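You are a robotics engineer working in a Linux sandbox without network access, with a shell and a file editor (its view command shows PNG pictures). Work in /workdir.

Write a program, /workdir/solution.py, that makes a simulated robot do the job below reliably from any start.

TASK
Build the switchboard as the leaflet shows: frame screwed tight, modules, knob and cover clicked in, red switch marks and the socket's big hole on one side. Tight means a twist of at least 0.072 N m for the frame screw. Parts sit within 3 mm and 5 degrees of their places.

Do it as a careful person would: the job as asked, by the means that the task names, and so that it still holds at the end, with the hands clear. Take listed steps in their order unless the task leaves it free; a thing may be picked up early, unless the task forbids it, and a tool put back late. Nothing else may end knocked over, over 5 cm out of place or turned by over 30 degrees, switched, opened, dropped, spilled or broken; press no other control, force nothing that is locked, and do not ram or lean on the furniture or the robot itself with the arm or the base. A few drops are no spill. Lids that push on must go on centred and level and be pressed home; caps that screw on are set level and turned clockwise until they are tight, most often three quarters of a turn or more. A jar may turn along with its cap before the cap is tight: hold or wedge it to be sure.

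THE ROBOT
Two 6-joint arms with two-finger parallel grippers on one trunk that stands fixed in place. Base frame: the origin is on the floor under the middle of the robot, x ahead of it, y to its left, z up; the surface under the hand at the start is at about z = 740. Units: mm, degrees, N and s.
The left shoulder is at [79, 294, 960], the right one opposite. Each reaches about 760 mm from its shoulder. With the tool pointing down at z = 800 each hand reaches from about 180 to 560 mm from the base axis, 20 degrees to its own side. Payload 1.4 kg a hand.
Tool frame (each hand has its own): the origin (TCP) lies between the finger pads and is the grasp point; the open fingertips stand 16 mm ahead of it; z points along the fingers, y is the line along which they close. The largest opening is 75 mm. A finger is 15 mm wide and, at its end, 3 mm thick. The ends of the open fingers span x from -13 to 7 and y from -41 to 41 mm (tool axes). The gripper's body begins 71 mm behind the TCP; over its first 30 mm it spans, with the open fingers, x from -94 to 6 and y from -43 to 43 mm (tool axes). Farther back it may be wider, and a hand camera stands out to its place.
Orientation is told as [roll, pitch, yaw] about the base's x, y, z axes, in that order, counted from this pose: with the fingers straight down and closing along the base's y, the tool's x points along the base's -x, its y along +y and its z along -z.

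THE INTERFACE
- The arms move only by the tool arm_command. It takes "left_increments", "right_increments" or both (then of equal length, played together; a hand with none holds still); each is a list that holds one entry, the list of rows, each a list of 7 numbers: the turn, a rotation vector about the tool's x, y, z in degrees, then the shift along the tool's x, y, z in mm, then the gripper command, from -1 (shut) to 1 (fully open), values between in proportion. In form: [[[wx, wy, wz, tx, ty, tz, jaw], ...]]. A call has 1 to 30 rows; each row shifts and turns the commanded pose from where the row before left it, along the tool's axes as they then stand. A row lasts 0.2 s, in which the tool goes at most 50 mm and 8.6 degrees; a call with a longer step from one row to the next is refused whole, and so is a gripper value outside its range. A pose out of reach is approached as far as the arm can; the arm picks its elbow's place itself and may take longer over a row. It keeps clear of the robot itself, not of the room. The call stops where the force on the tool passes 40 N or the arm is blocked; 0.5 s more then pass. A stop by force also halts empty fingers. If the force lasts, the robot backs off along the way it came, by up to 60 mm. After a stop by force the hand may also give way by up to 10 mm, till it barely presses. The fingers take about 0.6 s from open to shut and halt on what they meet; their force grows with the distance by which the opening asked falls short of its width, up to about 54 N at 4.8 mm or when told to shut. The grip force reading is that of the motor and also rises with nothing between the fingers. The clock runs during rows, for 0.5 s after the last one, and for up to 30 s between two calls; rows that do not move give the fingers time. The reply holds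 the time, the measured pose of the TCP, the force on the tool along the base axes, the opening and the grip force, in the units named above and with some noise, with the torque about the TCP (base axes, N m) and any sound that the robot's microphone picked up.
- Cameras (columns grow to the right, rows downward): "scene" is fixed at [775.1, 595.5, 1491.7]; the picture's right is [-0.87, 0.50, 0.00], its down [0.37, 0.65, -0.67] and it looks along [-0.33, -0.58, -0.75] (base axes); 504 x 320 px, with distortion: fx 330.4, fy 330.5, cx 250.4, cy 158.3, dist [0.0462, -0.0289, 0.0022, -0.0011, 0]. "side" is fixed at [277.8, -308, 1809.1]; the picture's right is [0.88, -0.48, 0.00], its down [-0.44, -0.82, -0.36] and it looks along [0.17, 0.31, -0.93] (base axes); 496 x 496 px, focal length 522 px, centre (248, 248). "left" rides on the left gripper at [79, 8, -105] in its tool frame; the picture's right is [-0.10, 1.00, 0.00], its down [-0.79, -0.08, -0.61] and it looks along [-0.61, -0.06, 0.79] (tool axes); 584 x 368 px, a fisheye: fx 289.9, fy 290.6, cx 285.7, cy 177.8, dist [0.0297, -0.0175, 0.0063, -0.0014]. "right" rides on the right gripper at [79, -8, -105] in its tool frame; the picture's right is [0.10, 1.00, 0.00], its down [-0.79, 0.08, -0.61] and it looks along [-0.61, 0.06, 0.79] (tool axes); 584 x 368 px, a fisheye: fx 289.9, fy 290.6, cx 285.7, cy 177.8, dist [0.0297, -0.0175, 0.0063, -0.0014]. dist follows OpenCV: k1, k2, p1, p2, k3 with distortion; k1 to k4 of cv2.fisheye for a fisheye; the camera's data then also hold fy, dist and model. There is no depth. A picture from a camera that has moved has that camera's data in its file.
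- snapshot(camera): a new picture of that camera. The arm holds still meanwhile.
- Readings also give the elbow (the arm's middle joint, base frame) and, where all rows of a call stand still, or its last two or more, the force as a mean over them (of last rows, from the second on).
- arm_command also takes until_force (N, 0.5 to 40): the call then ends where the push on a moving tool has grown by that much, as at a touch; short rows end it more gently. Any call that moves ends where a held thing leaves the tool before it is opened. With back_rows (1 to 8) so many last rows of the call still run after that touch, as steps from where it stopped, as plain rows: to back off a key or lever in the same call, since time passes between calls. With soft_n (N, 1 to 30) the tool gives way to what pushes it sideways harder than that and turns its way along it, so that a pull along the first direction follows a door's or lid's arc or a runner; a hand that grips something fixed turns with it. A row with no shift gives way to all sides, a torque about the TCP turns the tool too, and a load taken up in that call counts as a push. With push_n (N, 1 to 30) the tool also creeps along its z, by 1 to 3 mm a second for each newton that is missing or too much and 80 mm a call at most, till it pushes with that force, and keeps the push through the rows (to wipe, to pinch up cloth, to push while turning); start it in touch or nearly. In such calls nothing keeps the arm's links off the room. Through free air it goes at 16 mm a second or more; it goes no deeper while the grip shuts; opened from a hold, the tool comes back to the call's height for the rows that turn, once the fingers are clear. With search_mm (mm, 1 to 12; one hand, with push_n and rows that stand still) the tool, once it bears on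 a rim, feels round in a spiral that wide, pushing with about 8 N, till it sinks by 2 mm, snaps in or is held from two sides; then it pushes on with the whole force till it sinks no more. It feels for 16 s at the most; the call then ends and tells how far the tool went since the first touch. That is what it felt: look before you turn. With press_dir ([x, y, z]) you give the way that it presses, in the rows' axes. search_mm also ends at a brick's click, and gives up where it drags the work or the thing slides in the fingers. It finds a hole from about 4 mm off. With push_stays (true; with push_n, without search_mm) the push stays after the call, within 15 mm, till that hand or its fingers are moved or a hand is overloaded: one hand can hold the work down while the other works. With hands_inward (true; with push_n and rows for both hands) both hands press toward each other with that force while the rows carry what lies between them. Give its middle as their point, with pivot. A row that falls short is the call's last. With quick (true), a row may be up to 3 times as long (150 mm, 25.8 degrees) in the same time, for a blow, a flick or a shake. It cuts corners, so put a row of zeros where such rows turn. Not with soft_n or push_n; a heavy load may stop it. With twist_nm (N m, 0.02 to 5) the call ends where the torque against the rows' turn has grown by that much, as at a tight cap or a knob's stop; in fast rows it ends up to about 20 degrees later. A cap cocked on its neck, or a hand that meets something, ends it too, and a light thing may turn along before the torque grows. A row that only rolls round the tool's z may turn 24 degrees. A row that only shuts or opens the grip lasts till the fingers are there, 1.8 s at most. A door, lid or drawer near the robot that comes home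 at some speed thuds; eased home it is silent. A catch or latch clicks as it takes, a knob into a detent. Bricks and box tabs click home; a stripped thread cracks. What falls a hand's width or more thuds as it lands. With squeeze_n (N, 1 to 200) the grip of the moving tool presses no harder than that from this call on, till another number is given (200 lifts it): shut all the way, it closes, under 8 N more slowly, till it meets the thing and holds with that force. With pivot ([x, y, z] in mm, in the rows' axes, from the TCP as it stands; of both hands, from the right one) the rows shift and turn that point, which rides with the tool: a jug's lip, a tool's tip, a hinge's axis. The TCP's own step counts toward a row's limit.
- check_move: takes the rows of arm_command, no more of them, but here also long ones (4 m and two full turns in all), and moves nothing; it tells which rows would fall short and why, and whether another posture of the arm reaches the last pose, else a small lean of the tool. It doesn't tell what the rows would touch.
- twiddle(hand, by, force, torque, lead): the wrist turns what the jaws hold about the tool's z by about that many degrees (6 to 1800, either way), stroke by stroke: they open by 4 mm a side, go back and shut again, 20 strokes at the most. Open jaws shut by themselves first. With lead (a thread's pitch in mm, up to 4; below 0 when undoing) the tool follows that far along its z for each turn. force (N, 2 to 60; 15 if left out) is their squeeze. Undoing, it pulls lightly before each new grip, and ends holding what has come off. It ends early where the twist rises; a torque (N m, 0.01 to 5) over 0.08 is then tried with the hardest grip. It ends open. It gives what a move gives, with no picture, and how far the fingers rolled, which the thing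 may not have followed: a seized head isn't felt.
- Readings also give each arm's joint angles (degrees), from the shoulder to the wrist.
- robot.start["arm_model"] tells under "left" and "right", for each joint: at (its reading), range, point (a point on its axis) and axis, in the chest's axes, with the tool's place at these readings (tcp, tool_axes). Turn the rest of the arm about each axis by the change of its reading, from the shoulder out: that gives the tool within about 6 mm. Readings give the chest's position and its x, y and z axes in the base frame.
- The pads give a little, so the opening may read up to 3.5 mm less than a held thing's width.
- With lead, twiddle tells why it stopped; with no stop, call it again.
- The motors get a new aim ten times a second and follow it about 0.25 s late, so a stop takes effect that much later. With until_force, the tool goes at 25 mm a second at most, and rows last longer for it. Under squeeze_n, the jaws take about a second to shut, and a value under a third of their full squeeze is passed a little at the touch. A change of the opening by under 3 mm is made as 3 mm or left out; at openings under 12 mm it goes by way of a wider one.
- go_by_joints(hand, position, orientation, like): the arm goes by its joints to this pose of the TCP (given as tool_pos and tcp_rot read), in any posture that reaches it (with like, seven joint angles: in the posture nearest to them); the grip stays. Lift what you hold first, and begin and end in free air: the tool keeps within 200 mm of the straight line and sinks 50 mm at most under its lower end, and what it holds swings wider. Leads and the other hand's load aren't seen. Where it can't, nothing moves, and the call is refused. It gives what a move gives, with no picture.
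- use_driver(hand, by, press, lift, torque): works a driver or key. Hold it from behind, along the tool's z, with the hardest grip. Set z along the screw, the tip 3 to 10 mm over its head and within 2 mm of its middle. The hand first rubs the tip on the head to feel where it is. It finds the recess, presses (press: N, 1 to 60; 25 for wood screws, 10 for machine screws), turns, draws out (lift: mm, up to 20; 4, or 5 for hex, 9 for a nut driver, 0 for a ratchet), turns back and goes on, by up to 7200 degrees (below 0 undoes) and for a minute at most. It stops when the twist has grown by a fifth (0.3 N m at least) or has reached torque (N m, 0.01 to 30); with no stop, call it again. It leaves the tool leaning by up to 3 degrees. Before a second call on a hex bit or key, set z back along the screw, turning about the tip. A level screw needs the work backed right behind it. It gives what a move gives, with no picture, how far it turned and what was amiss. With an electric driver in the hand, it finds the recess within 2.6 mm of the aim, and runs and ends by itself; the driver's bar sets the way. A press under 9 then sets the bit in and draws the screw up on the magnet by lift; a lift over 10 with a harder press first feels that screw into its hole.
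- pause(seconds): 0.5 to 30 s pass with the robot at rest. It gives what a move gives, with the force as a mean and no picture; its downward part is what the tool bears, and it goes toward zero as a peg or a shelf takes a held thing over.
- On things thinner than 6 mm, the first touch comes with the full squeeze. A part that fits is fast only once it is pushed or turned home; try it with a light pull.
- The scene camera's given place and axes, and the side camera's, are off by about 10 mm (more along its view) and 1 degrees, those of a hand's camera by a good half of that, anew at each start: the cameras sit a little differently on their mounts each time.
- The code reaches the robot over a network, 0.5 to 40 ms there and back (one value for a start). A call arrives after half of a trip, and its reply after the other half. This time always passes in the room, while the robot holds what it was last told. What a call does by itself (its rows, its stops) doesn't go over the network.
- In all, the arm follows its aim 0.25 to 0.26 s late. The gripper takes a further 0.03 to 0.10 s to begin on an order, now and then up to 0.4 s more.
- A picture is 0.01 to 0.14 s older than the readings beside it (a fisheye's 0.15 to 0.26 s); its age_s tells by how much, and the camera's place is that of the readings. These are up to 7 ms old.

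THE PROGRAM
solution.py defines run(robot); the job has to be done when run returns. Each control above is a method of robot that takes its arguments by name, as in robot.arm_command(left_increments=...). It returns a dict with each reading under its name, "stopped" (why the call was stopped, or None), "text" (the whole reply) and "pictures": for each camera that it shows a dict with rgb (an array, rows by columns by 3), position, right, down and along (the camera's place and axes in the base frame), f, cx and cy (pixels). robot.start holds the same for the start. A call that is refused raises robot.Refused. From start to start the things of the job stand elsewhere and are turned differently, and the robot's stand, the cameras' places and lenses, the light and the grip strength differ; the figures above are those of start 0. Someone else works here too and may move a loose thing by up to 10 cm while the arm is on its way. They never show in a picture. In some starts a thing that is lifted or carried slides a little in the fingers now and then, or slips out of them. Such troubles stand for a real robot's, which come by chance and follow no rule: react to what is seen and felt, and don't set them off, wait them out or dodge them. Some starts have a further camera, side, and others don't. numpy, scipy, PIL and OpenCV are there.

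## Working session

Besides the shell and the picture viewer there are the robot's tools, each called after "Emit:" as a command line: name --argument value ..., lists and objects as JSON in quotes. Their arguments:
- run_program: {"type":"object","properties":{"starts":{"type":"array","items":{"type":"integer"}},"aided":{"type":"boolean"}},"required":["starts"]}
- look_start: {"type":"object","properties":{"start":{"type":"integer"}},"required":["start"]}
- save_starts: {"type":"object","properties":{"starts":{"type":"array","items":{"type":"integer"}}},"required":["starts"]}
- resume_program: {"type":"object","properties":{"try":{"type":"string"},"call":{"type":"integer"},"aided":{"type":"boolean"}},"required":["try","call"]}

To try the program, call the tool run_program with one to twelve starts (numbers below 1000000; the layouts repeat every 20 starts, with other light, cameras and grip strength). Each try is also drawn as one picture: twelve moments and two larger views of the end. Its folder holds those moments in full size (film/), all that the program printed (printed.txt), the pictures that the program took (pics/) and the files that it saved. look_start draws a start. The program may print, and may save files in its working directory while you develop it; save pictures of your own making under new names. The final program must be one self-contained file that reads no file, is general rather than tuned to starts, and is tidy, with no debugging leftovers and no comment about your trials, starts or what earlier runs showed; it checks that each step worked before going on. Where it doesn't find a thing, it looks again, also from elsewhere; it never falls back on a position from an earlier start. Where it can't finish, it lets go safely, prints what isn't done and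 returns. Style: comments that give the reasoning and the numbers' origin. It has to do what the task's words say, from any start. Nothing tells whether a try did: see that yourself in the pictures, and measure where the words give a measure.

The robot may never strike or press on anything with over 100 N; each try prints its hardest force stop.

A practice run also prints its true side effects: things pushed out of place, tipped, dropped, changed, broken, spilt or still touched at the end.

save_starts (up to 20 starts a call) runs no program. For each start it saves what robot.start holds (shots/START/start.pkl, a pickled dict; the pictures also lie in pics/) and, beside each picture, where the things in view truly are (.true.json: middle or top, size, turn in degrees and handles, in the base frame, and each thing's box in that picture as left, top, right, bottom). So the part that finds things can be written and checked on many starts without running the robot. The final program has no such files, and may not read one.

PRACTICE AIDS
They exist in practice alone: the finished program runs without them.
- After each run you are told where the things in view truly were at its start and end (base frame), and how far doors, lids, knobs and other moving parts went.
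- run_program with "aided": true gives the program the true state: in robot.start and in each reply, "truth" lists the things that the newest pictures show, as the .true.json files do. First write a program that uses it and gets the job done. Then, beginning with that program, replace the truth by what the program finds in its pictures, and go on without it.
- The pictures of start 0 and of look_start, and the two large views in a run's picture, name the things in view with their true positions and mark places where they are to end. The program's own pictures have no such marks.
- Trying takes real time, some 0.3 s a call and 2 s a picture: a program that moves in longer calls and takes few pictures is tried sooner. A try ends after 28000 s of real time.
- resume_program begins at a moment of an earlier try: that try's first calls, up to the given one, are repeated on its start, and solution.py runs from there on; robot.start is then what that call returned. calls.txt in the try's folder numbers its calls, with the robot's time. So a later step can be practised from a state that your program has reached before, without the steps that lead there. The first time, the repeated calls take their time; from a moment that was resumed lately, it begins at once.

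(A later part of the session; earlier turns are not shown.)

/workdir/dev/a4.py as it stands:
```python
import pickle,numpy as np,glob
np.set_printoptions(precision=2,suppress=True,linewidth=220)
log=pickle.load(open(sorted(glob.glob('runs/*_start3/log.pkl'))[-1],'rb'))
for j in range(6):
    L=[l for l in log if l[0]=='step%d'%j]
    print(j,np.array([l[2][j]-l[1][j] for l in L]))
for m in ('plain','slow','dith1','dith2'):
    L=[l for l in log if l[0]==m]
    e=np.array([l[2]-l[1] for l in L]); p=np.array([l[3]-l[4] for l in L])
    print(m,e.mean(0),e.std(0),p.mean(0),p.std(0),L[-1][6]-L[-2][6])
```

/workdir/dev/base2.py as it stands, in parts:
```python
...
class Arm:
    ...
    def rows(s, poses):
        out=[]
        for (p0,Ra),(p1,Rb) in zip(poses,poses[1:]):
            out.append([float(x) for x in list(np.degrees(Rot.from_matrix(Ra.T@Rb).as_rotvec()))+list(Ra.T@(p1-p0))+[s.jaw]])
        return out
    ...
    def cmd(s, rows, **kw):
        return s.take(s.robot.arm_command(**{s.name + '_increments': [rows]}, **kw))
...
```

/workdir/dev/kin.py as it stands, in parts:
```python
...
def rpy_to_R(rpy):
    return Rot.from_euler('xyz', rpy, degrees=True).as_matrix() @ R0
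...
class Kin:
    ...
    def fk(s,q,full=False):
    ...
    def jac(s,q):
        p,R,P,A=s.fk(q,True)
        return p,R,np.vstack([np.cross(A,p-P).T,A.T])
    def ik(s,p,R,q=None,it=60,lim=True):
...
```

Emit:
run_program --starts '[3]' --aided true

```text
start 3: the program ran to its end; ended at 273 s after 241 calls; force stops 0; side effects: none; picture: runs/007_start3/film.png
truly, at the start (base frame, mm): module frame middle [575.0, -75.0, 763.0], turned -90.0 degrees; fuse module middle [460.0, 145.0, 765.0], turned -90.0 degrees; indicator module middle [460.0, 265.0, 765.0], turned -90.0 degrees; switch module middle [550.0, 145.0, 765.0], turned -90.0 degrees; switch module middle [550.0, 205.0, 765.0], turned -90.0 degrees; switch module middle [550.0, 265.0, 765.0], turned -90.0 degrees; switch module middle [640.0, 205.0, 765.0], turned -90.0 degrees; bell module middle [460.0, 205.0, 765.0], turned -90.0 degrees; dimmer module middle [460.0, -310.0, 768.0], turned -90.0 degrees; socket module middle [460.0, -395.0, 763.0], turned -90.0 degrees; dimmer knob middle [545.0, -310.0, 756.0], turned -90.0 degrees; cover plate middle [680.0, -75.0, 763.0], turned -90.0 degrees; switchboard case middle [470.0, -75.0, 768.0], turned -90.0 degrees; switchboard board middle [570.0, -75.0, 749.0], turned -90.0 degrees; yellow t-shirt middle [549.0, 492.0, 772.0], its own corners (two of the hem, then the upper outer ends) [[545.0, 571.0, 741.0], [553.0, 499.0, 741.0], [451.0, 443.0, 741.0], [626.0, 547.0, 741.0]], the middle of its top edge [526.0, 408.0, 745.0], 20% lying open
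truly, at the end (base frame, mm): module frame middle [575.0, -75.0, 763.0], turned -90.0 degrees; fuse module middle [460.0, 145.0, 765.0], turned -90.0 degrees; indicator module middle [460.0, 265.0, 765.0], turned -90.0 degrees; switch module middle [550.0, 145.0, 765.0], turned -90.0 degrees; switch module middle [550.0, 205.0, 765.0], turned -90.0 degrees; switch module middle [550.0, 265.0, 765.0], turned -90.0 degrees; switch module middle [640.0, 205.0, 765.0], turned -90.0 degrees; bell module middle [460.0, 205.0, 765.0], turned -90.0 degrees; dimmer module middle [460.0, -310.0, 768.0], turned -90.0 degrees; socket module middle [460.0, -395.0, 763.0], turned -90.0 degrees; dimmer knob middle [545.0, -310.0, 756.0], turned -90.0 degrees; cover plate middle [680.0, -75.0, 763.0], turned -90.0 degrees; switchboard case middle [470.0, -75.0, 768.0], turned -90.0 degrees; switchboard board middle [570.0, -75.0, 749.0], turned -90.0 degrees; switchboard leaflet middle [858.0, 142.0, 873.0], turned -88.0 degrees
/workdir/runs/007_start3 True 2
202.971941947937 241
```

```bash
cd /workdir; python3 dev/a4.py
```

```text
0 [ 0.11  0.09  0.06 -0.02 -0.04 -0.04 -0.12 -0.08 -0.09 -0.02  0.03  0.02  0.08  0.08  0.11  0.19  0.08  0.19  0.12  0.11  0.1   0.03  0.11  0.09  0.01 -0.07 -0.1  -0.07 -0.08 -0.14 -0.11 -0.08]
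1 [-0.1  -0.1  -0.19 -0.32 -0.25 -0.26 -0.41 -0.47 -0.56 -0.33 -0.33 -0.25 -0.17 -0.06  0.02  0.08  0.15  0.25  0.27  0.33  0.38  0.4   0.56  0.48  0.4   0.34  0.25  0.05  0.1  -0.02 -0.11 -0.08]
2 [-0.05  0.06 -0.06 -0.11 -0.11 -0.24 -0.38 -0.43 -0.56 -0.48 -0.38 -0.32 -0.15 -0.06 -0.02 -0.25 -0.14  0.25  0.36  0.14 -0.07 -0.17 -0.17 -0.26 -0.42 -0.18 -0.26 -0.01  0.   -0.11  0.15  0.21]
3 [-0.11 -0.31 -0.26 -0.37 -0.43 -0.56  0.22  0.06  0.02  0.08  0.4   0.43 -0.1   0.21  0.46  0.56 -0.16  0.1   0.17  0.46  0.    0.34 -0.01 -0.03 -0.27 -0.44 -0.64 -0.13 -0.41 -0.55 -0.61  0.22]
4 [-0.12 -0.08 -0.23 -0.39 -0.4  -0.51 -0.53 -0.68 -0.41 -0.21 -0.11  0.04  0.23  0.43  0.24  0.41  0.11  0.26  0.37 -0.03  0.12  0.27  0.23  0.15 -0.08 -0.23 -0.11 -0.36 -0.5  -0.42 -0.47 -0.65]
5 [-0.14 -0.26 -0.39 -0.54 -0.69 -0.26 -0.22 -0.35 -0.43 -0.28 -0.15 -0.09  0.13  0.28  0.    0.14  0.29  0.13  0.29  0.2   0.35  0.24  0.11  0.04 -0.11 -0.28 -0.37 -0.27 -0.44 -0.6  -0.37 -0.45]
plain [ 0.03 -0.03  0.07 -0.04 -0.01 -0.12] [0.14 0.41 0.25 0.22 0.23 0.14] [-0.21 -0.14 -0.13] [1.64 1.95 4.1 ] 1.0999999999999943
slow [-0.21  0.09  0.14  0.09 -0.46 -0.12] [0.21 0.33 0.29 0.21 0.4  0.19] [-0.63  1.38 -1.89] [1.46 1.95 3.06] 2.5
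dith1 [ 0.14 -0.04  0.99  1.37 -0.69  0.35] [0.32 0.52 0.55 0.82 0.58 0.53] [-10.26   4.21  -6.57] [5.24 2.53 3.99] 3.4000000000000057
dith2 [ 0.02 -0.32  1.72  2.61 -1.4   1.2 ] [0.19 0.24 0.44 0.39 0.35 0.25] [-17.54   8.16  -9.22] [0.91 0.85 1.54] 1.3000000000000114
```

```bash
cd /workdir; tail -50 runs/007_start3/calls.txt | cut -c1-220; ls runs/007_start3; python3 - <<'E'
import pickle,numpy as np
np.set_printoptions(precision=2,suppress=True,linewidth=220)
log=pickle.load(open('runs/007_start3/log.pkl','rb'))
for l0,l in zip(log[-49:],log[-48:]): print(l[0],l[2]-l[1],l[3]-l[4],l[5],round(l[6]-l0[6],1))
E
```

```text
192 146.7 s arm_command
193 147.4 s arm_command
194 148.5 s arm_command
195 149.6 s arm_command
196 150.8 s arm_command
197 152.0 s arm_command
198 153.2 s arm_command
199 154.3 s arm_command
200 155.5 s arm_command
201 156.6 s arm_command
202 157.7 s arm_command
203 158.8 s arm_command
204 160.0 s arm_command
205 161.1 s arm_command
206 163.6 s arm_command
207 166.1 s arm_command
208 168.7 s arm_command
209 171.2 s arm_command
210 173.7 s arm_command
211 176.2 s arm_command
212 178.8 s arm_command
213 181.4 s arm_command
214 183.9 s arm_command
215 186.5 s arm_command
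216 189.0 s arm_command
217 191.5 s arm_command
218 195.0 s arm_command
219 198.3 s arm_command
220 199.6 s arm_command
221 202.9 s arm_command
222 204.3 s arm_command
223 205.2 s arm_command
224 206.5 s arm_command
225 209.9 s arm_command
226 213.2 s arm_command
227 214.3 s arm_command
228 217.6 s arm_command
229 221.0 s arm_command
230 222.4 s arm_command
231 227.7 s arm_command
232 233.1 s arm_command
233 238.4 s arm_command
234 243.7 s arm_command
235 249.1 s arm_command
236 250.4 s arm_command
237 255.7 s arm_command
238 261.1 s arm_command
239 266.4 s arm_command
240 271.7 s arm_command
241 273.0 s arm_command
calls.txt
film
film.png
log.pkl
pics
printed.txt
solution.py
plain [-0.07  0.38  0.52  0.08 -0.35 -0.41] [-2.93  2.29 -6.64] [ 5.5 -3.9 -1. ] 1.1
plain [ 0.03 -0.31 -0.21 -0.45  0.01  0.01] [ 2.69 -2.5   4.13] [ 3.8 -3.   0.8] 1.1
plain [-0.13  0.37  0.14  0.03 -0.1  -0.14] [-0.56  1.77 -3.99] [-1.   0.6 -0.3] 1.2
plain [ 0.28 -0.42  0.41 -0.08  0.21 -0.21] [-1.97 -0.72  1.59] [-1.8  2.9 -0.2] 1.2
plain [-0.16 -0.17 -0.41  0.    0.14 -0.06] [ 3.02 -0.12  3.51] [-4.7  4.2 -0.1] 1.2
plain [ 0.   -0.21  0.24  0.28  0.34  0.15] [-0.98  1.95  0.29] [-9.2  7.1 -0.8] 1.1
plain [ 0.22 -0.57  0.08 -0.18 -0.07 -0.08] [-0.04 -2.63  4.45] [ 3.4 -2.5  0.7] 1.2
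plain [-0.05  0.6   0.17 -0.08  0.25 -0.19] [-0.63  2.18 -5.81] [-1.   1.5 -2.8] 1.1
plain [ 0.18 -0.43  0.07  0.05 -0.4  -0.12] [-1.22 -2.38  3.  ] [-5.9  5.   0.7] 1.1
plain [-0.01  0.53  0.1  -0.33  0.21  0.05] [ 0.34  0.6  -4.51] [ 7.  -4.2 -0.4] 1.1
plain [-0.06  0.3  -0.15  0.33 -0.14 -0.17] [-0.75  0.85 -2.21] [-7.7  6.7 -0.7] 1.2
plain [ 0.18 -0.46 -0.11 -0.16 -0.19 -0.28] [ 0.49 -2.94  4.68] [ 3.2 -2.9  1.4] 1.1
slow [-0.18 -0.08 -0.22 -0.22 -0.21 -0.12] [ 2.36 -0.51  1.99] [0.2 0.3 0.9] 2.5
slow [-0.06  0.73 -0.33  0.03  0.18  0.25] [ 0.79  0.51 -4.32] [ 1.7 -1.8 -0.7] 2.5
slow [ 0.25 -0.06 -0.06 -0.17  0.31  0.06] [ 0.18 -1.78  1.09] [-1.8  3.1 -0.4] 2.6
slow [-0.39 -0.48  0.4   0.34 -0.83 -0.23] [-1.29  2.67  1.15] [-3.   1.4  0.1] 2.5
slow [ 0.03 -0.08 -0.22  0.13 -0.22  0.03] [ 0.2  -1.29  1.56] [ 0.7 -0.9  0.6] 2.5
slow [-0.35  0.24  0.09  0.37 -0.38 -0.29] [-0.7   3.45 -3.08] [-1.6  0.7 -0.5] 2.5
slow [-0.03  0.19  0.47 -0.1  -0.77 -0.1 ] [-3.05 -0.04 -4.33] [ 2.2 -2.5 -1.1] 2.6
slow [-0.37  0.3   0.25  0.06 -0.59  0.  ] [-0.79  2.66 -4.26] [ 5.8 -4.4 -0.6] 2.6
slow [-0.19  0.27  0.57 -0.1  -0.38 -0.24] [-2.26  2.65 -5.22] [-0.3  0.2 -1.6] 2.5
slow [-0.47  0.23  0.47  0.49 -0.92 -0.44] [-2.6   4.65 -5.75] [-2.9  3.3 -1.6] 2.6
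slow [-0.31 -0.46  0.18  0.11 -0.86 -0.33] [-0.19  0.83  2.38] [-1.2  0.9 -0.5] 2.5
slow [-0.49  0.32  0.12  0.15 -0.81 -0.07] [-0.19  2.78 -3.89] [-5.5  5.7 -1.3] 2.5
dith1 [-0.29  0.13  0.36  0.16 -0.61 -0.22] [-1.71  2.57 -3.41] [-5.4  4.4 -1. ] 3.5
dith1 [-0.36 -0.04  0.16  0.07 -0.59 -0.23] [ 0.05  2.03 -0.91] [-0.3  0.2 -0.5] 3.3
dith1 [ 0.05  0.34  0.9   0.69 -0.03  0.61] [-6.56  4.51 -8.6 ] [ 1.3 -1.  -0.3] 1.3
dith1 [ 0.11  0.05  1.02  0.9  -0.05  0.58] [-8.06  4.8  -6.5 ] [-0.2  1.2 -0.4] 3.3
dith1 [0.24 0.87 1.33 0.96 0.34 1.07] [-10.42   6.82 -14.79] [-5.8  5.7 -1.3] 1.4
dith1 [ 0.34 -0.37  0.48  1.18 -1.   -0.48] [-8.59  0.2  -0.81] [-1.5  1.7 -0.6] 0.9
dith1 [ 0.39  0.6   1.05  1.6  -0.71  0.07] [-13.12   4.14 -12.97] [-6.4  5.3 -1.5] 1.3
dith1 [ 0.58 -0.05  0.88  1.83 -0.52  0.11] [-13.46   2.5   -5.87] [-1.1  1.1  0. ] 3.4
dith1 [ 0.72  0.06  0.65  1.81 -0.6  -0.06] [-13.33   0.87  -5.95] [ 5.6 -4.1  0.5] 3.3
dith1 [-0.14 -1.09  2.03  2.48 -1.73  1.13] [-16.43   8.49  -5.14] [-1.8  2.5  0. ] 1.1
dith1 [ 0.11 -0.73  1.98  2.13 -1.34  0.83] [-16.84   7.14  -6.8 ] [-1.4  1.8 -0.2] 3.3
dith1 [-0.08 -0.25  1.07  2.67 -1.43  0.77] [-14.65   6.48  -7.07] [-0.1  0.1  1.2] 3.4
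dith2 [ 0.08 -0.38  1.67  2.51 -1.58  1.17] [-17.42   7.28  -8.15] [ 1.8 -0.1  2.2] 1.4
dith2 [ 0.13 -0.25  1.77  2.52 -1.02  0.77] [-17.64   7.91 -10.01] [-0.2  0.5  1.1] 5.3
dith2 [ 0.18 -0.57  2.31  2.08 -1.25  1.02] [-18.31   7.9   -9.95] [-0.2  0.3 -0.3] 5.4
dith2 [ 0.13 -0.43  2.21  2.07 -1.    0.91] [-17.65   7.89 -10.42] [ 1.8 -1.8  0.3] 5.3
dith2 [ 0.24 -0.71  2.4   2.18 -0.99  1.12] [-19.22   8.1   -8.31] [ 2.1 -1.6  0.2] 5.3
dith2 [ 0.37 -0.66  2.02  2.24 -0.96  1.21] [-17.98   6.39  -7.31] [-0.1 -0.2  0.4] 5.4
dith2 [-0.25 -0.15  1.7   2.73 -1.96  1.64] [-17.39   9.36 -10.98] [ 1.8 -2.1 -0.3] 1.3
dith2 [-0.04 -0.33  1.63  2.88 -1.46  1.45] [-17.81   8.88  -8.78] [-1.5  2.2 -0.5] 5.3
dith2 [-0.18  0.09  1.    3.35 -1.66  1.37] [-16.86   8.29 -10.39] [0.6 0.2 0.3] 5.4
dith2 [-0.11  0.07  1.5   2.94 -1.48  1.33] [-17.52   9.54 -11.82] [-7.2  7.5 -0.4] 5.3
dith2 [-0.28 -0.19  1.01  2.85 -2.02  0.91] [-15.13   7.64  -6.48] [ 0.5 -0.3  0.2] 5.3
dith2 [-0.03 -0.29  1.47  2.99 -1.47  1.49] [-17.55   8.75  -8.1 ] [ 2.3 -0.2  1.6] 1.3
```

```bash
cd /workdir; ls -l --time-style=full-iso runs/004_start*/log.pkl runs/004_start*/solution.py; cat > dev/t5.py <<'E'
def run(robot):
    L = Arm(robot, 'left'); K=L.kin; t0=time.time()
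    log=[]
    qc=K.ik(L.p,L.R,L.q)[0]
    def path(qs,tag,**kw):
        nonlocal qc
        r=L.cmd(L.rows([K.fk(q) for q in [qc]+list(qs)]),**kw); qc=np.array(qs[-1])
        q=K.ik(L.p,L.R,L.q,lim=False)[0]
        log.append((tag,qc.copy(),q,{k:v for k,v in r.items() if k not in('pictures','truth')}))
    P=np.array([470,0,850.]); R=rpy_to_R([0,-30,0])
    q1=K.ik(P,R,L.q)[0]
    path([qc+(q1-qc)*k/30 for k in range(1,31)],'go')
    for j in range(6):
        st=0.2
        for sg,n in ((1,5),(-1,9),(1,4)):
            for k in range(n): path([qc+sg*st*np.eye(6)[j]],'step%d'%j)
    def line(p,n,tag,R=R):
        qt=K.ik(p,R,qc)[0]; path([qc+(qt-qc)*k/n for k in range(1,n+1)],tag)
    for k in range(6):
        line(P+[0,0,25],2,'up'); line(P,4,'down')
    for k in range(6):
        line(P+[-12,12,20],2,'up2'); line(P,4,'down2')
    rng=np.random.default_rng(0)
    for k in range(12):
        d=np.r_[rng.uniform(-3,3,2),0]
        line(P+d+[0,0,25],2,'up3'); line(P+d,4,'down3')
    for k in range(10): line(P+[0,0,-2*k],1,'creep')
    pickle.dump(log,open('log.pkl','wb')); print(time.time()-t0, len(log)); print(log[-1][3]['text'])
E
cat dev/kin.py dev/base2.py dev/t5.py > solution.py
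```

```text
-rw-r--r-- 1 agent agent 26727428 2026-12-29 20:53:33.719815498 +0000 runs/004_start0/log.pkl
-rw-r--r-- 1 agent agent     5723 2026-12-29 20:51:36.121768457 +0000 runs/004_start0/solution.py
-rw-r--r-- 1 agent agent 26724108 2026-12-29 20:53:36.595815619 +0000 runs/004_start1/log.pkl
-rw-r--r-- 1 agent agent     5723 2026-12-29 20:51:35.678559670 +0000 runs/004_start1/solution.py
-rw-r--r-- 1 agent agent 26725231 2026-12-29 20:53:36.367815610 +0000 runs/004_start2/log.pkl
-rw-r--r-- 1 agent agent     5723 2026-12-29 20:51:35.679275130 +0000 runs/004_start2/solution.py
```

Emit:
run_program --starts '[3]' --aided true

```text
start 3: the program ran to its end; ended at 148 s after 167 calls; force stops 0; side effects: none; picture: runs/008_start3/film.png
truly, at the start (base frame, mm): module frame middle [575.0, -75.0, 763.0], turned -90.0 degrees; fuse module middle [460.0, 145.0, 765.0], turned -90.0 degrees; indicator module middle [460.0, 265.0, 765.0], turned -90.0 degrees; switch module middle [550.0, 145.0, 765.0], turned -90.0 degrees; switch module middle [550.0, 205.0, 765.0], turned -90.0 degrees; switch module middle [550.0, 265.0, 765.0], turned -90.0 degrees; switch module middle [640.0, 205.0, 765.0], turned -90.0 degrees; bell module middle [460.0, 205.0, 765.0], turned -90.0 degrees; dimmer module middle [460.0, -310.0, 768.0], turned -90.0 degrees; socket module middle [460.0, -395.0, 763.0], turned -90.0 degrees; dimmer knob middle [545.0, -310.0, 756.0], turned -90.0 degrees; cover plate middle [680.0, -75.0, 763.0], turned -90.0 degrees; switchboard case middle [470.0, -75.0, 768.0], turned -90.0 degrees; switchboard board middle [570.0, -75.0, 749.0], turned -90.0 degrees; yellow t-shirt middle [549.0, 492.0, 772.0], its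 own corners (two of the hem, then the upper outer ends) [[545.0, 571.0, 741.0], [553.0, 499.0, 741.0], [451.0, 443.0, 741.0], [626.0, 547.0, 741.0]], the middle of its top edge [526.0, 408.0, 745.0], 20% lying open
truly, at the end (base frame, mm): module frame middle [575.0, -75.0, 763.0], turned -90.0 degrees; fuse module middle [460.0, 145.0, 765.0], turned -90.0 degrees; indicator module middle [460.0, 265.0, 765.0], turned -90.0 degrees; switch module middle [550.0, 145.0, 765.0], turned -90.0 degrees; switch module middle [550.0, 205.0, 765.0], turned -90.0 degrees; switch module middle [550.0, 265.0, 765.0], turned -90.0 degrees; switch module middle [640.0, 205.0, 765.0], turned -90.0 degrees; bell module middle [460.0, 205.0, 765.0], turned -90.0 degrees; dimmer module middle [460.0, -310.0, 768.0], turned -90.0 degrees; socket module middle [460.0, -395.0, 763.0], turned -90.0 degrees; dimmer knob middle [545.0, -310.0, 756.0], turned -90.0 degrees; cover plate middle [680.0, -75.0, 763.0], turned -90.0 degrees; switchboard case middle [470.0, -75.0, 768.0], turned -90.0 degrees; switchboard board middle [570.0, -75.0, 749.0], turned -90.0 degrees; switchboard leaflet middle [858.0, 142.0, 873.0], turned -88.0 degrees; cross screwdriver middle [620.0, -410.0, 763.0], turned -180.0 degrees
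103.44955706596375 167
time_s: 147.8
left_tool_pos: [469.7, -0.7, 836.1]
left_tcp_rot: [-0.3, -30.2, 0.1]
left_force: [0.2, -0.5, 0.4]
left_wrist_torque: [0.05, 0.04, 0.03]
left_grip_width: 74.9
left_finger_force: 0.1
left_joint angles: [39.5, 43.7, 0.0, 78.9, 33.0, 108.4, 35.5]
left_elbow: [216.1, 171.1, 1151.0]
right_tool_pos: [315.1, -107.8, 972.3]
right_tcp_rot: [0.3, 0.0, 0.1]
right_force: [0.0, 0.4, 0.3]
right_wrist_torque: [-0.01, 0.04, 0.01]
right_grip_width: 74.9
right_finger_force: 0.1
right_joint angles: [32.6, 18.3, 0.0, 85.0, 76.6, 89.7, 32.5]
right_elbow: [147.2, -243.9, 1210.9]
left joints allow a turn about the tool's z of: [10.0, -80.0]
chest position: [0.1, 0.1, 960.1]
chest axes: [[1.0, 0.0, 0.0], [0.0, 1.0, 0.0], [0.0, 0.0, 1.0]]
```

```bash
cd /workdir; cat > dev/a5.py <<'E'
import pickle,numpy as np,glob,sys
sys.path.insert(0,'dev'); from kin import *
np.set_printoptions(precision=2,suppress=True,linewidth=220)
log=pickle.load(open(sorted(glob.glob('runs/*_start3/log.pkl'))[-1],'rb'))
K=Kin(pickle.load(open('shots/3/start.pkl','rb')),'left')
def tau(l):
    r=l[3]; Jm=K.jac(l[2])[2]
    return -(Jm[:3].T@np.array(r['left_force'])/1000+Jm[3:].T@np.array(r['left_wrist_torque']))
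for j in range(6):
    L=[l for l in log if l[0]=='step%d'%j]
    print(j,'lag',np.array([l[1][j]-l[2][j] for l in L]))
    print('  pos',np.array([l[2][j]-L[0][2][j] for l in L]))
    print('  tau',np.array([tau(l)[j] for l in L]))
for m in ('down','down2','down3','creep'):
    for l in log:
        if l[0]==m: print(m,l[1]-l[2],tau(l),np.array(l[3]['left_tool_pos'])-K.fk(l[1])[0],l[3]['stopped'])
E
python3 dev/a5.py
```

```text
0 lag [-0.08 -0.03  0.07 -0.03  0.01 -0.12 -0.14 -0.19 -0.25 -0.27 -0.21 -0.12 -0.21 -0.22 -0.07  0.03  0.13  0.12]
  pos [ 0.    0.15  0.25  0.55  0.72  0.64  0.46  0.31  0.17 -0.01 -0.27 -0.56 -0.67 -0.86 -0.81 -0.71 -0.61 -0.4 ]
  tau [ 1.05  0.62  0.22 -0.03  0.27 -0.14  0.16 -0.03 -0.82 -0.13 -0.38 -0.86  0.1  -0.21 -0.23 -0.05 -0.43  0.08]
1 lag [ 0.32  0.22  0.49  0.17  0.3   0.05 -0.16 -0.25 -0.4  -0.64 -0.71 -0.84 -0.72 -0.76 -0.48 -0.22  0.03  0.25]
  pos [ 0.    0.3   0.24  0.75  0.83  0.88  0.88  0.78  0.72  0.77  0.63  0.57  0.24  0.08  0.01 -0.05 -0.11 -0.12]
  tau [-0.05 -0.48  0.29 -0.29  1.09 -0.61 -0.38 -0.86  0.31 -0.47 -0.74  0.25 -0.22 -1.06  0.9  -1.05 -0.73  0.11]
2 lag [-0.19 -0.02 -0.05 -0.33 -0.17  0.07  0.29  0.22 -0.01 -0.12  0.24  0.12 -0.34 -0.08  0.    0.21  0.39 -0.05]
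  pos [ 0.    0.02  0.26  0.73  0.78  0.34 -0.08 -0.21 -0.18 -0.27 -0.83 -0.91 -0.65 -1.11 -1.   -1.   -0.98 -0.34]
  tau [ 0.45 -0.39  0.58 -0.43 -0.23 -3.23 -2.81 -1.25  1.09 -2.54  1.56 -2.85 -2.84 -1.17  0.9   0.73  2.76 -1.71]
3 lag [ 0.3   0.23  0.25  0.61  0.79  0.51 -0.09 -0.1  -0.51 -0.28 -0.57 -0.21 -0.46 -0.28  0.08  0.38 -0.25 -0.06]
  pos [ 0.    0.27  0.45  0.29  0.3   0.38  0.79  0.59  0.81  0.38  0.47 -0.09 -0.05 -0.42 -0.58 -0.68  0.14  0.15]
  tau [ 0.76  1.4  -0.32  2.21  0.42 -0.7  -2.33 -0.61 -1.73 -1.42 -0.65 -2.54 -0.84 -0.51 -1.94  0.47  0.58  1.36]
4 lag [ 0.12  0.35  0.08  0.29  0.29  0.21 -0.14 -0.24  0.03 -0.17 -0.29 -0.51 -0.07 -0.25 -0.05  0.15  0.05  0.32]
  pos [ 0.   -0.03  0.44  0.43  0.63  0.51  0.66  0.56  0.09  0.09  0.01  0.03 -0.61 -0.63 -0.63 -0.63 -0.33 -0.4 ]
  tau [ 0.03 -0.04 -0.09 -0.11  0.31 -0.09  0.09  0.    0.06 -0.01  0.01 -0.07  0.02  0.03 -0.05  0.11  0.11  0.06]
5 lag [ 0.08  0.14  0.07  0.27  0.47  0.25  0.05 -0.13 -0.03 -0.22 -0.41 -0.33 -0.29 -0.24 -0.04  0.12  0.28  0.06]
  pos [ 0.    0.14  0.41  0.41  0.41  0.43  0.43  0.41  0.1   0.09  0.08 -0.19 -0.44 -0.69 -0.69 -0.64 -0.6  -0.18]
  tau [-0.05  0.06  0.02  0.04  0.07  0.02 -0.02  0.02  0.2   0.01 -0.04 -0.02 -0.05 -0.01  0.    0.08  0.07 -0.03]
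down [ 0.1   0.37  0.28 -0.35  0.05  0.09] [-0.57  0.9   1.73  1.17  0.14 -0.14] [1.  0.2 4.2] None
down [-0.02  0.44  0.29 -0.18  0.05  0.08] [ 0.34 -0.29 -1.54 -1.32 -0.15  0.22] [ 1.1 -1.2  5.1] None
down [ 0.03  0.35  0.22 -0.09  0.13  0.1 ] [-0.09  0.51  0.29  0.03 -0.02  0.  ] [ 1.1 -0.9  4. ] None
down [-0.02  0.25  0.51 -0.44  0.08 -0.  ] [-0.01  0.04  0.03 -0.03  0.01  0.02] [ 0.8 -1.2  4.3] None
down [ 0.07  0.57  0.01 -0.01  0.08 -0.01] [ 0.08 -0.05 -0.88 -0.81 -0.07  0.13] [ 1.1 -0.4  4.9] None
down [ 0.09  0.54 -0.04 -0.03  0.11  0.05] [ 0.96 -0.17 -1.48 -1.3  -0.35  0.18] [ 0.8 -0.   4.3] None
down2 [ 0.08  0.34 -0.33 -0.07  0.09  0.05] [ 0.23 -0.78 -1.81 -1.35 -0.09  0.16] [-0.8  1.3  1. ] None
down2 [-0.07  0.51 -0.56  0.09  0.05 -0.04] [-0.23  0.78  1.31  0.78  0.06 -0.02] [-1.7  0.4  1.4] None
down2 [-0.09  0.58 -0.74  0.13 -0.04 -0.09] [ 0.46 -1.53 -3.46 -2.55 -0.2   0.36] [-2.2  0.8  1.1] None
down2 [ 0.05  0.6  -0.66  0.02  0.12  0.12] [ 0.2  -0.58 -1.59 -1.23 -0.07  0.17] [-1.7  1.6  1.5] None
down2 [ 0.07  0.22 -0.25 -0.18  0.06 -0.  ] [ 0.03  0.16 -0.42 -0.48 -0.04  0.06] [-1.   1.4  0.3] None
down2 [-0.04  0.53 -0.67 -0.07  0.06 -0.01] [ 0.26 -0.47 -1.08 -0.8  -0.09  0.14] [-2.5  1.4  0.8] None
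down3 [-0.02  0.65 -0.44  0.26  0.1   0.04] [-0.28  1.11  1.12  0.53  0.03 -0.06] [-0.32 -0.32  3.4 ] None
down3 [ 0.06  0.44  0.21 -0.18  0.27  0.11] [ 0.16  0.97  0.81  0.31 -0.06  0.  ] [ 0.76 -0.9   4.5 ] None
down3 [-0.14  0.53 -0.04 -0.04 -0.08 -0.23] [-0.27  0.67  0.44  0.09  0.06  0.04] [-0.08 -1.38  4.3 ] None
down3 [ 0.05  0.37  0.13 -0.05  0.09  0.02] [ 0.64  0.05 -0.75 -0.75 -0.24  0.12] [ 1.06 -0.58  3.8 ] None
down3 [-0.07  0.5   0.15 -0.18 -0.06 -0.16] [ 0.07  0.38  0.14 -0.08 -0.07  0.03] [ 0.54 -1.11  4.9 ] None
down3 [ 0.02  0.58 -0.24 -0.01  0.1   0.04] [ 0.04  0.48  0.5   0.22 -0.01 -0.01] [-0.19  0.08  3.6 ] None
down3 [-0.03  0.38  0.14 -0.15  0.16  0.01] [ 0.07 -0.18 -1.47 -1.31 -0.06  0.21] [ 0.26 -1.1   3.8 ] None
down3 [ 0.01  0.59  0.13 -0.15  0.05 -0.07] [-0.17  0.93  0.87  0.37  0.   -0.03] [ 0.82 -0.86  5.5 ] None
down3 [-0.04  0.5  -0.04 -0.07  0.01 -0.17] [ 0.1   1.06  0.69  0.11 -0.08  0.02] [ 0.12 -0.75  4.  ] None
down3 [ 0.01  0.57 -0.06 -0.07  0.07 -0.02] [ 0.52  0.69  0.68  0.29 -0.2   0.02] [ 0.3  -0.44  4.4 ] None
down3 [ 0.13  0.55  0.02 -0.14  0.22  0.16] [ 0.59  0.14 -1.1  -1.16 -0.24  0.26] [0.73 0.15 4.5 ] None
down3 [-0.08  0.34  0.23 -0.04  0.02 -0.15] [-0.68  1.04  2.23  1.58  0.2  -0.2 ] [ 0.88 -1.79  4.1 ] None
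creep [-0.02  0.23  0.3  -0.18  0.12 -0.08] [-0.12  0.31  0.46  0.29  0.06 -0.02] [ 0.7 -1.3  3.3] None
creep [-0.17  0.37  0.27 -0.2   0.08 -0.01] [ 0.07  1.23  2.58  1.79 -0.   -0.13] [ 0.  -2.3  4.4] None
creep [-0.02  0.48  0.07 -0.17  0.16  0.02] [-0.19  0.73  0.94  0.52  0.04 -0.03] [ 0.1 -0.9  4.2] None
creep [-0.12  0.41  0.24 -0.37  0.04 -0.1 ] [ 0.2   0.32 -0.13 -0.27 -0.08  0.03] [-0.2 -1.4  4.4] None
creep [-0.06  0.59 -0.01 -0.16  0.05 -0.09] [-0.21  0.34  0.36  0.13  0.01  0.05] [ 0.  -0.9  4.8] None
creep [-0.    0.5   0.18 -0.33  0.13 -0.06] [ 0.35  0.27  0.09 -0.06 -0.13  0.04] [ 0.3 -0.8  4.8] None
creep [-0.07  0.49 -0.05 -0.13  0.06 -0.05] [-0.19  1.2   1.33  0.65 -0.02 -0.05] [-0.3 -0.8  3.7] None
creep [-0.03  0.6  -0.1  -0.18  0.07 -0.01] [ 0.04  0.44  0.33  0.09 -0.04  0.02] [-0.3 -0.4  4.3] None
creep [-0.07  0.38  0.09 -0.31  0.03 -0.1 ] [ 0.34  0.07 -0.1  -0.15 -0.1   0.04] [-0.4 -0.7  3.3] None
creep [-0.06  0.54 -0.05 -0.18  0.06 -0.04] [-0.11  0.19  0.21  0.07  0.01 -0.02] [-0.3 -0.7  4.1] None
```

```bash
cd /workdir; cat dev/d1.py dev/c1.py dev/show.py dev/zoom.py dev/mont.py; cat dev/t3.py
```

```text
from fit import *
import pickle,sys
from show import sheet
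np.set_printoptions(precision=2,suppress=True,linewidth=200)
def sym(f): return [f(a) for a in (-1,1)]
def sym2(f): return [f(a,b) for a in (-1,1) for b in (-1,1)]
D0=dict(cw=72,cl=324,ch=40,wall=3,wh=37,hole=147,boss=14,bz=30,bh=4.5,padx=20,pady=143,pz=30,
 fw=62,fl=314,fh=10,sx=45,sy=136,rib=3,pitch=25,fd=5.5,fhole=147,
 vw=80,vl=332,vh=11,wx=52,wy=277,vcz=8,vcx=74,
 bx=44,by=21,z0=21,z1=31,cx=50,cy=24,btn=15,btnz=34,ind=33,rx=42,ry=20,rz=33.5,mx=15.5,msx=6,msy=13,wby=46,wcy=49,sh=6,shz=41,h1=12,h1d=8,h2x=-9,h2y=10,h2d=6,kd=28,kh=16,
 sd=5,sz=18,hd=9,hz=22,bw=340,bl=760,
 railx=41,raill=226,railw=6,railh=8,raily=167,rails=44,blx=20,bly=60,blz=8)
def build(d):
    g=type('G',(),d)
    S={}
    S['case']=Shape([('teal',0,0,g.cw-1,g.cl-1,0,3)]+sym(lambda a:('teal',a*(g.cw-g.wall)/2,0,g.wall,g.cl,0,g.ch))+sym(lambda a:('teal',0,a*(g.cl-g.wall)/2,g.cw-1,g.wall,0,g.ch))+sym2(lambda a,b:('teal',a*(g.padx+34)/2,b*(g.pady+160)/2,34-g.padx,160-g.pady,0,g.pz))
      +sym(lambda a:('wood',a*g.railx,0,g.railw,g.raill,0,g.railh))+sym(lambda a:('wood',0,a*g.raily,g.rails,g.railw,0,g.railh)),
      sym(lambda a:('teal',0,a*g.hole,g.boss,0,g.bz))+sym(lambda a:('hole',0,a*g.hole,g.bh,g.bz,g.bz+.05)))
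    R=[(4.5-k)*g.pitch for k in range(7)]+[-3.5*g.pitch]
    S['frame']=Shape(sym(lambda a:('dark',a*(g.fw+g.sx)/4,0,(g.fw-g.sx)/2,g.fl,0,g.fh))+sym(lambda a:('dark',0,a*(g.fl/2+g.sy)/2,g.fw,g.fl/2-g.sy,0,g.fh))+[('dark',0,y,g.sx+1,g.rib,0,g.fh) for y in R],sym(lambda a:('hole',0,a*g.fhole,g.fd,g.fh,g.fh+.05)))
    S['cover']=Shape(sym(lambda a:('teal',a*(g.vw+g.wx)/4,0,(g.vw-g.wx)/2,g.vl,0,g.vcz))+sym(lambda a:('teal',a*(g.vcx+g.wx)/4,0,(g.vcx-g.wx)/2,g.vl,0,g.vh))+sym(lambda a:('teal',0,a*(g.vl+g.wy)/4,g.vcx,(g.vl-g.wy)/2,0,g.vh)))
    def module(mat,wide=False,boxes=(),cyls=()): return Shape([('core',0,0,g.bx,g.wby if wide else g.by,0,g.z0),(mat,0,0,g.cx,g.wcy if wide else g.cy,g.z0,g.z1)]+list(boxes),cyls,1.0)
    S.update(fuse=module('dark',cyls=[('dark',0,0,g.btn,g.z1,g.btnz)]),indicator=module('red',cyls=[('red',0,0,g.btn,g.z1,g.ind)]),bell=module('yellow',cyls=[('yellow',0,0,g.btn,g.z1,g.btnz)]),
 switch=module('white',boxes=[('white',0,0,g.rx,g.ry,g.z1,g.rz),('red',g.mx,0,g.msx,g.msy,g.rz,g.rz+.1)]),
 dimmer=module('grey',1,cyls=[('steel',0,0,g.sh,g.z1,g.shz)]),socket=module('white',1,cyls=[('hole',g.h1,0,g.h1d,g.z1,g.z1+.05)]+sym(lambda a:('hole',g.h2x,a*g.h2y,g.h2d,g.z1,g.z1+.05))),
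 knob=Shape([],[('white',0,0,g.kd,0,g.kh)],1.0),screw=Shape([],[('steel',0,0,g.sd,0,g.sz),('steel',0,0,g.hd,g.sz,g.hz)],0.7),
 board=Shape([('board',0,0,g.bw,g.bl,-8,0)],step=3),block=Shape([('wood',0,0,g.blx,g.bly,0,g.blz)]))
    return S
def resample(a,b,X,ID):
    X=X.copy(); m=ID<1000; k=ID[m]//12; ax=(ID[m]%12)//4; r=np.flatnonzero(m)
    for o,bit in ((1,(ID[m]>>1)&1),(2,ID[m]&1)):
        c=(ax+o)%3; X[r,c]=np.where(bit,b.hi[k,c],b.lo[k,c])
    r=np.flatnonzero(~m); k=(ID[r]-1000)//4; t=(ID[r]-1000)%4
    if len(r):
        A,B=a.cyl[k],b.cyl[k]; X[r,:2]=B[:,:2]+(X[r,:2]-A[:,:2])*(B[:,2]/A[:,2])[:,None]
        X[r,2]=np.where(t==0,B[:,4],np.where(t==1,B[:,3],X[r,2]))
    return X
Ls=[('board',570,-75,748),('case',470,-75,748),('frame',575,-75,758),('cover',680,-75,758),('fuse',460,145,748),('bell',460,205,748),('indicator',460,265,748),
       ('switch',550,145,748),('switch',550,205,748),('switch',550,265,748),('switch',640,205,748),('dimmer',460,-310,748),('socket',460,-395,748),('knob',545,-310,748),('screw',625,-305,748),('screw',625,-345,748),('block',625,-325,748)]
if __name__=='__main__':
  V,M=pickle.load(open('fingers.pkl','rb')); C=pickle.load(open('cams.pkl','rb'))
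  logs={s:pickle.load(open(f'../runs/004_start{s}/log.pkl','rb')) for s in range(3)}
  pics=[]
  for s,i,a,r,T,tool,q in C:
    if q<0.55 or i in (0,1,2,3,23,24,25,26): continue
    P=prep(Pic(logs[s][i]['pic'])); P.T=T; P.T0=T; P.mount=M[(s,a)]; P.width=75; P.s=s; P.i=i; pics.append(P)
  d=dict(D0); keys=list(d)
  for it,sig in enumerate((2.5,2,1.5,1.2,1,.8,.7)):
    S=build(d); Sd=[build({**d,k:d[k]+0.02}) for k in keys]
    scene=[Body(n,S[n],pose(p)) for n,*p in Ls]
    n=len(keys); H=np.eye(n)/1.5**2; b=-np.array([d[k]-D0[k] for k in keys])/1.5**2
    dep={nm:[j for j in range(n) if not(np.array_equal(S[nm].lo,Sd[j][nm].lo) and np.array_equal(S[nm].hi,Sd[j][nm].hi) and np.array_equal(S[nm].cyl,Sd[j][nm].cyl))] for nm in S}
    fits=[]
    for P in pics:
        E=[Edges(P,bd,scene) for bd in scene if not(P.s==1 and bd.name=='knob')]
        E=[e for e in E if len(e.X)]
        for e in E: e.search(6)
        solve(E,[(P,P.T0,info(5,5,5,2,2,2))],[min(sig,1)]*2)
        Js=[];rs=[];Ws=[]
        for e in E:
            r,W=e.match(sig); Jm=np.zeros((len(r),n+6)); Jm[:,n:]=e.jac()[1]; u=P.project(apply(e.body.T,e.X)); nm=e.body.name
            for j in dep[nm]: Jm[:,j]=((P.project(apply(e.body.T,resample(S[nm],Sd[j][nm],e.X,e.ID)))-u)*e.n).sum(1)/.02
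            Js.append(Jm);rs.append(r);Ws.append(W/(W+.15))
        Jm=np.vstack(Js);r=np.concatenate(rs);W=np.concatenate(Ws); fits.append(W.mean())
        A=Jm.T@(Jm*W[:,None]); g=Jm.T@(W*r); K=A[:n,n:]@np.linalg.inv(A[n:,n:]+1e-3*np.eye(6))
        H+=A[:n,:n]-K@A[n:,:n]; b+=g[:n]-K@g[n:]
        if (P.s,P.i) in ((0,8),(1,13),(1,17),(1,34)): P.im=overlay(P,E,1.6)
    dx=np.linalg.solve(H,b)*1.3
    for k,x in zip(keys,dx): d[k]+=x
    print(sig,np.mean(fits))
  print({k:round(float(v),2) for k,v in d.items()})
  pickle.dump(d,open('dims.pkl','wb'))
  sheet([P.im for P in pics if hasattr(P,'im')],'../m.png',2)
from parts import *
import pickle,time,sys
from show import sheet
np.set_printoptions(precision=2,suppress=True,linewidth=200)
V,M=pickle.load(open('fingers.pkl','rb'))
scene=true_scene(); out=[]
for s in (0,1,2):
  log=pickle.load(open(f'../runs/004_start{s}/log.pkl','rb'))
  for i,l in enumerate(log):
    t0=time.time(); a=l['cam']
    P=prep(Pic(l['pic'])); P.mount=M[(s,a)]; P.width=l['r'][a+'_grip_width']
    tool=P.read@inv(nominal(a)); P.T=T0=tool@P.mount
    L=info(7,7,7,2.5,2.5,2.5)
    use=[b for b in scene if not(s==1 and b.name=='knob')]
    for k in range(2):
        E=[Edges(P,b,scene,6) for b in use]
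        P.T,sc=rough(E,P,L*(1+3*k))
    for reach,sigs in ((6,(3,2,2,1.5,1.5)),(3,(1.2,1,.8,.7,.7))):
        E=[Edges(P,b,scene) for b in use]
        for e in E: e.search(reach)
        H=solve(E,[(P,T0,L)],sigs)
    W=np.concatenate([e.match(.7)[1] for e in E])
    out.append((s,i,a,l['r'],P,tool,(W>.2).mean()))
    if s==0: print(s,i,a,delta(P.T@inv(P.mount),tool),'sc %.2f fit %.2f n %d t %.1f'%(sc,(W>.2).mean(),len(W),time.time()-t0))
    if s==0 and i in (6,13,34,20): P.im=overlay(P,E,1.6)
sheet([o[4].im for o in out if hasattr(o[4],'im')],'../m.png',2)
pickle.dump([(s,i,a,r,P.T,tool,q) for s,i,a,r,P,tool,q in out],open('cams.pkl','wb'))
import sys,pickle
from PIL import Image, ImageDraw
def sheet(ims,out,cols,labels=None):
    w=max(i.size[0] for i in ims);h=max(i.size[1] for i in ims)
    W=Image.new('RGB',(w*cols,h*((len(ims)+cols-1)//cols)))
    for k,i in enumerate(ims):
        if labels: ImageDraw.Draw(i).text((3,3),str(labels[k]),fill=(255,0,0))
        W.paste(i,((k%cols)*w,(k//cols)*h))
    W.save(out)
if __name__=='__main__':
    log=pickle.load(open(sys.argv[1],'rb'))
    sc=float(sys.argv[2]); cols=int(sys.argv[3]); ids=[int(x) for x in sys.argv[4:]]
    ims=[Image.fromarray(log[i]['pic']['rgb']).rotate(180) for i in ids]
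    sheet([i.resize((int(i.size[0]*sc),int(i.size[1]*sc)),Image.LANCZOS) for i in ims],'/workdir/m.png',cols,ids)
import pickle,numpy as np,cv2
from PIL import Image, ImageDraw
def zoom(rgb,box,sc,gamma=1.0,grid=20):
    x0,y0,x1,y1=box
    a=(255*(rgb[y0:y1,x0:x1]/255.)**gamma).astype(np.uint8)
    im=Image.fromarray(cv2.resize(a,None,fx=sc,fy=sc,interpolation=cv2.INTER_CUBIC))
    d=ImageDraw.Draw(im)
    if grid:
      for x in range((x0//grid+1)*grid,x1,grid):
        d.text(((x-x0+.5)*sc+2,2),str(x),fill=(255,0,0))
        for y in range((y0//grid+1)*grid,y1,grid):
            X,Y=(x-x0+.5)*sc,(y-y0+.5)*sc
            d.line([X-2,Y,X+2,Y],fill=(255,0,0)); d.line([X,Y-2,X,Y+2],fill=(255,0,0))
      for y in range((y0//grid+1)*grid,y1,grid): d.text((2,(y-y0+.5)*sc),str(y),fill=(255,0,0))
    return im
import sys
from PIL import Image, ImageDraw
def mont(files,out,cols=2,scale=1.0,rot=False):
    ims=[Image.open(f).convert('RGB') for f in files]
    if rot: ims=[i.rotate(180) for i in ims]
    w=int(max(i.size[0] for i in ims)*scale); h=int(max(i.size[1] for i in ims)*scale)
    W=Image.new('RGB',(w*cols,h*((len(ims)+cols-1)//cols)))
    for k,(i,f) in enumerate(zip(ims,files)):
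        i=i.resize((int(i.size[0]*scale),int(i.size[1]*scale)),Image.LANCZOS)
        ImageDraw.Draw(i).text((3,3),f.split('/')[-1],fill=(255,0,0))
        W.paste(i,((k%cols)*w,(k//cols)*h))
    W.save(out)
if __name__=='__main__':
    mont(sys.argv[5:],sys.argv[1],int(sys.argv[2]),float(sys.argv[3]),int(sys.argv[4]))
def run(robot):
    L, Rr = Arm(robot, 'left'), Arm(robot, 'right')
    log = []
    def snap(a,cam=None):
        r=a.take(robot.pause(seconds=0.5))
        r2 = robot.snapshot(camera=cam or a.name)
        log.append(dict(cam=cam or a.name,r=r,pic=r2['pictures'][cam or a.name],truth=r2.get('truth')))
    def go(a, p, rpy, sn=True):
        R=rpy_to_R(rpy)
        r = a.move(p, R)
        if r is None: return
        print(len(log),a.name, np.array(p), rpy, '->', a.p-p, r['stopped'], a.q, 'OUT' if 'out of reach' in r['text'] else '')
        if sn: snap(a)
    go(L,[300,330,920],[0,0,0],False)
    go(Rr,[380,-300,920],[0,0,0])
    for w in (50,25,0,75):
        Rr.grip(w); snap(Rr)
    go(Rr,[470,-222,850],[0,0,0])
    go(Rr,[470,-222,825],[0,0,0])
    go(Rr,[470,-222,825],[0,0,45])
    go(Rr,[470,-222,825],[0,0,90])
    go(Rr,[470,-222,825],[0,0,-60])
    go(Rr,[470,-130,830],[0,0,0])
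    go(Rr,[470,-75,840],[0,-10,0])
    go(Rr,[470,30,840],[0,-25,0])
    go(Rr,[575,-75,820],[0,-25,0])
    go(Rr,[575,-200,810],[0,-20,0])
    go(Rr,[620,-200,810],[0,-35,0])
    go(Rr,[680,-227,810],[0,-42,0])
    go(Rr,[660,-330,810],[0,-42,0])
    go(Rr,[625,-325,810],[0,-30,0])
    go(Rr,[545,-310,810],[0,-10,0])
    go(Rr,[520,-350,820],[0,-40,0])
    go(Rr,[460,-350,835],[0,0,0])
    go(Rr,[470,-310,835],[0,0,90])
    go(Rr,[380,-300,900],[0,0,0],False)
    go(L,[400,200,920],[0,0,0])
    for w in (50,25,0,75):
        L.grip(w); snap(L)
    go(L,[460,205,835],[0,0,0])
    go(L,[470,72,830],[0,0,0])
    go(L,[470,72,830],[0,0,-60])
    go(L,[470,72,830],[0,0,-110])
    go(L,[470,50,840],[0,-30,0])
    go(L,[470,-75,840],[0,-33,0])
    go(L,[460,145,825],[0,-30,0])
    go(L,[550,205,825],[0,-30,0])
    go(L,[640,205,825],[0,-35,0])
    go(L,[600,145,825],[0,-45,0])
    go(L,[580,60,825],[0,-35,0])
    go(L,[680,77,825],[0,-48,0])
    go(L,[400,100,900],[0,-30,0],False)
    go(L,[380,-20,900],[0,-30,-60],False)
    go(Rr,[400,-100,920],[0,-20,30])
    pickle.dump(log, open('log.pkl', 'wb'))
```

View /workdir/start0/pics/000_scene.png

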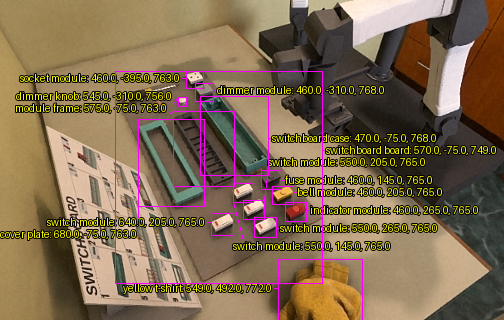

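```bash
cd /workdir; python3 dev/show.py runs/004_start1/log.pkl 1.3 2 0 6 13 18 33 35
```

```text
(no output)
```

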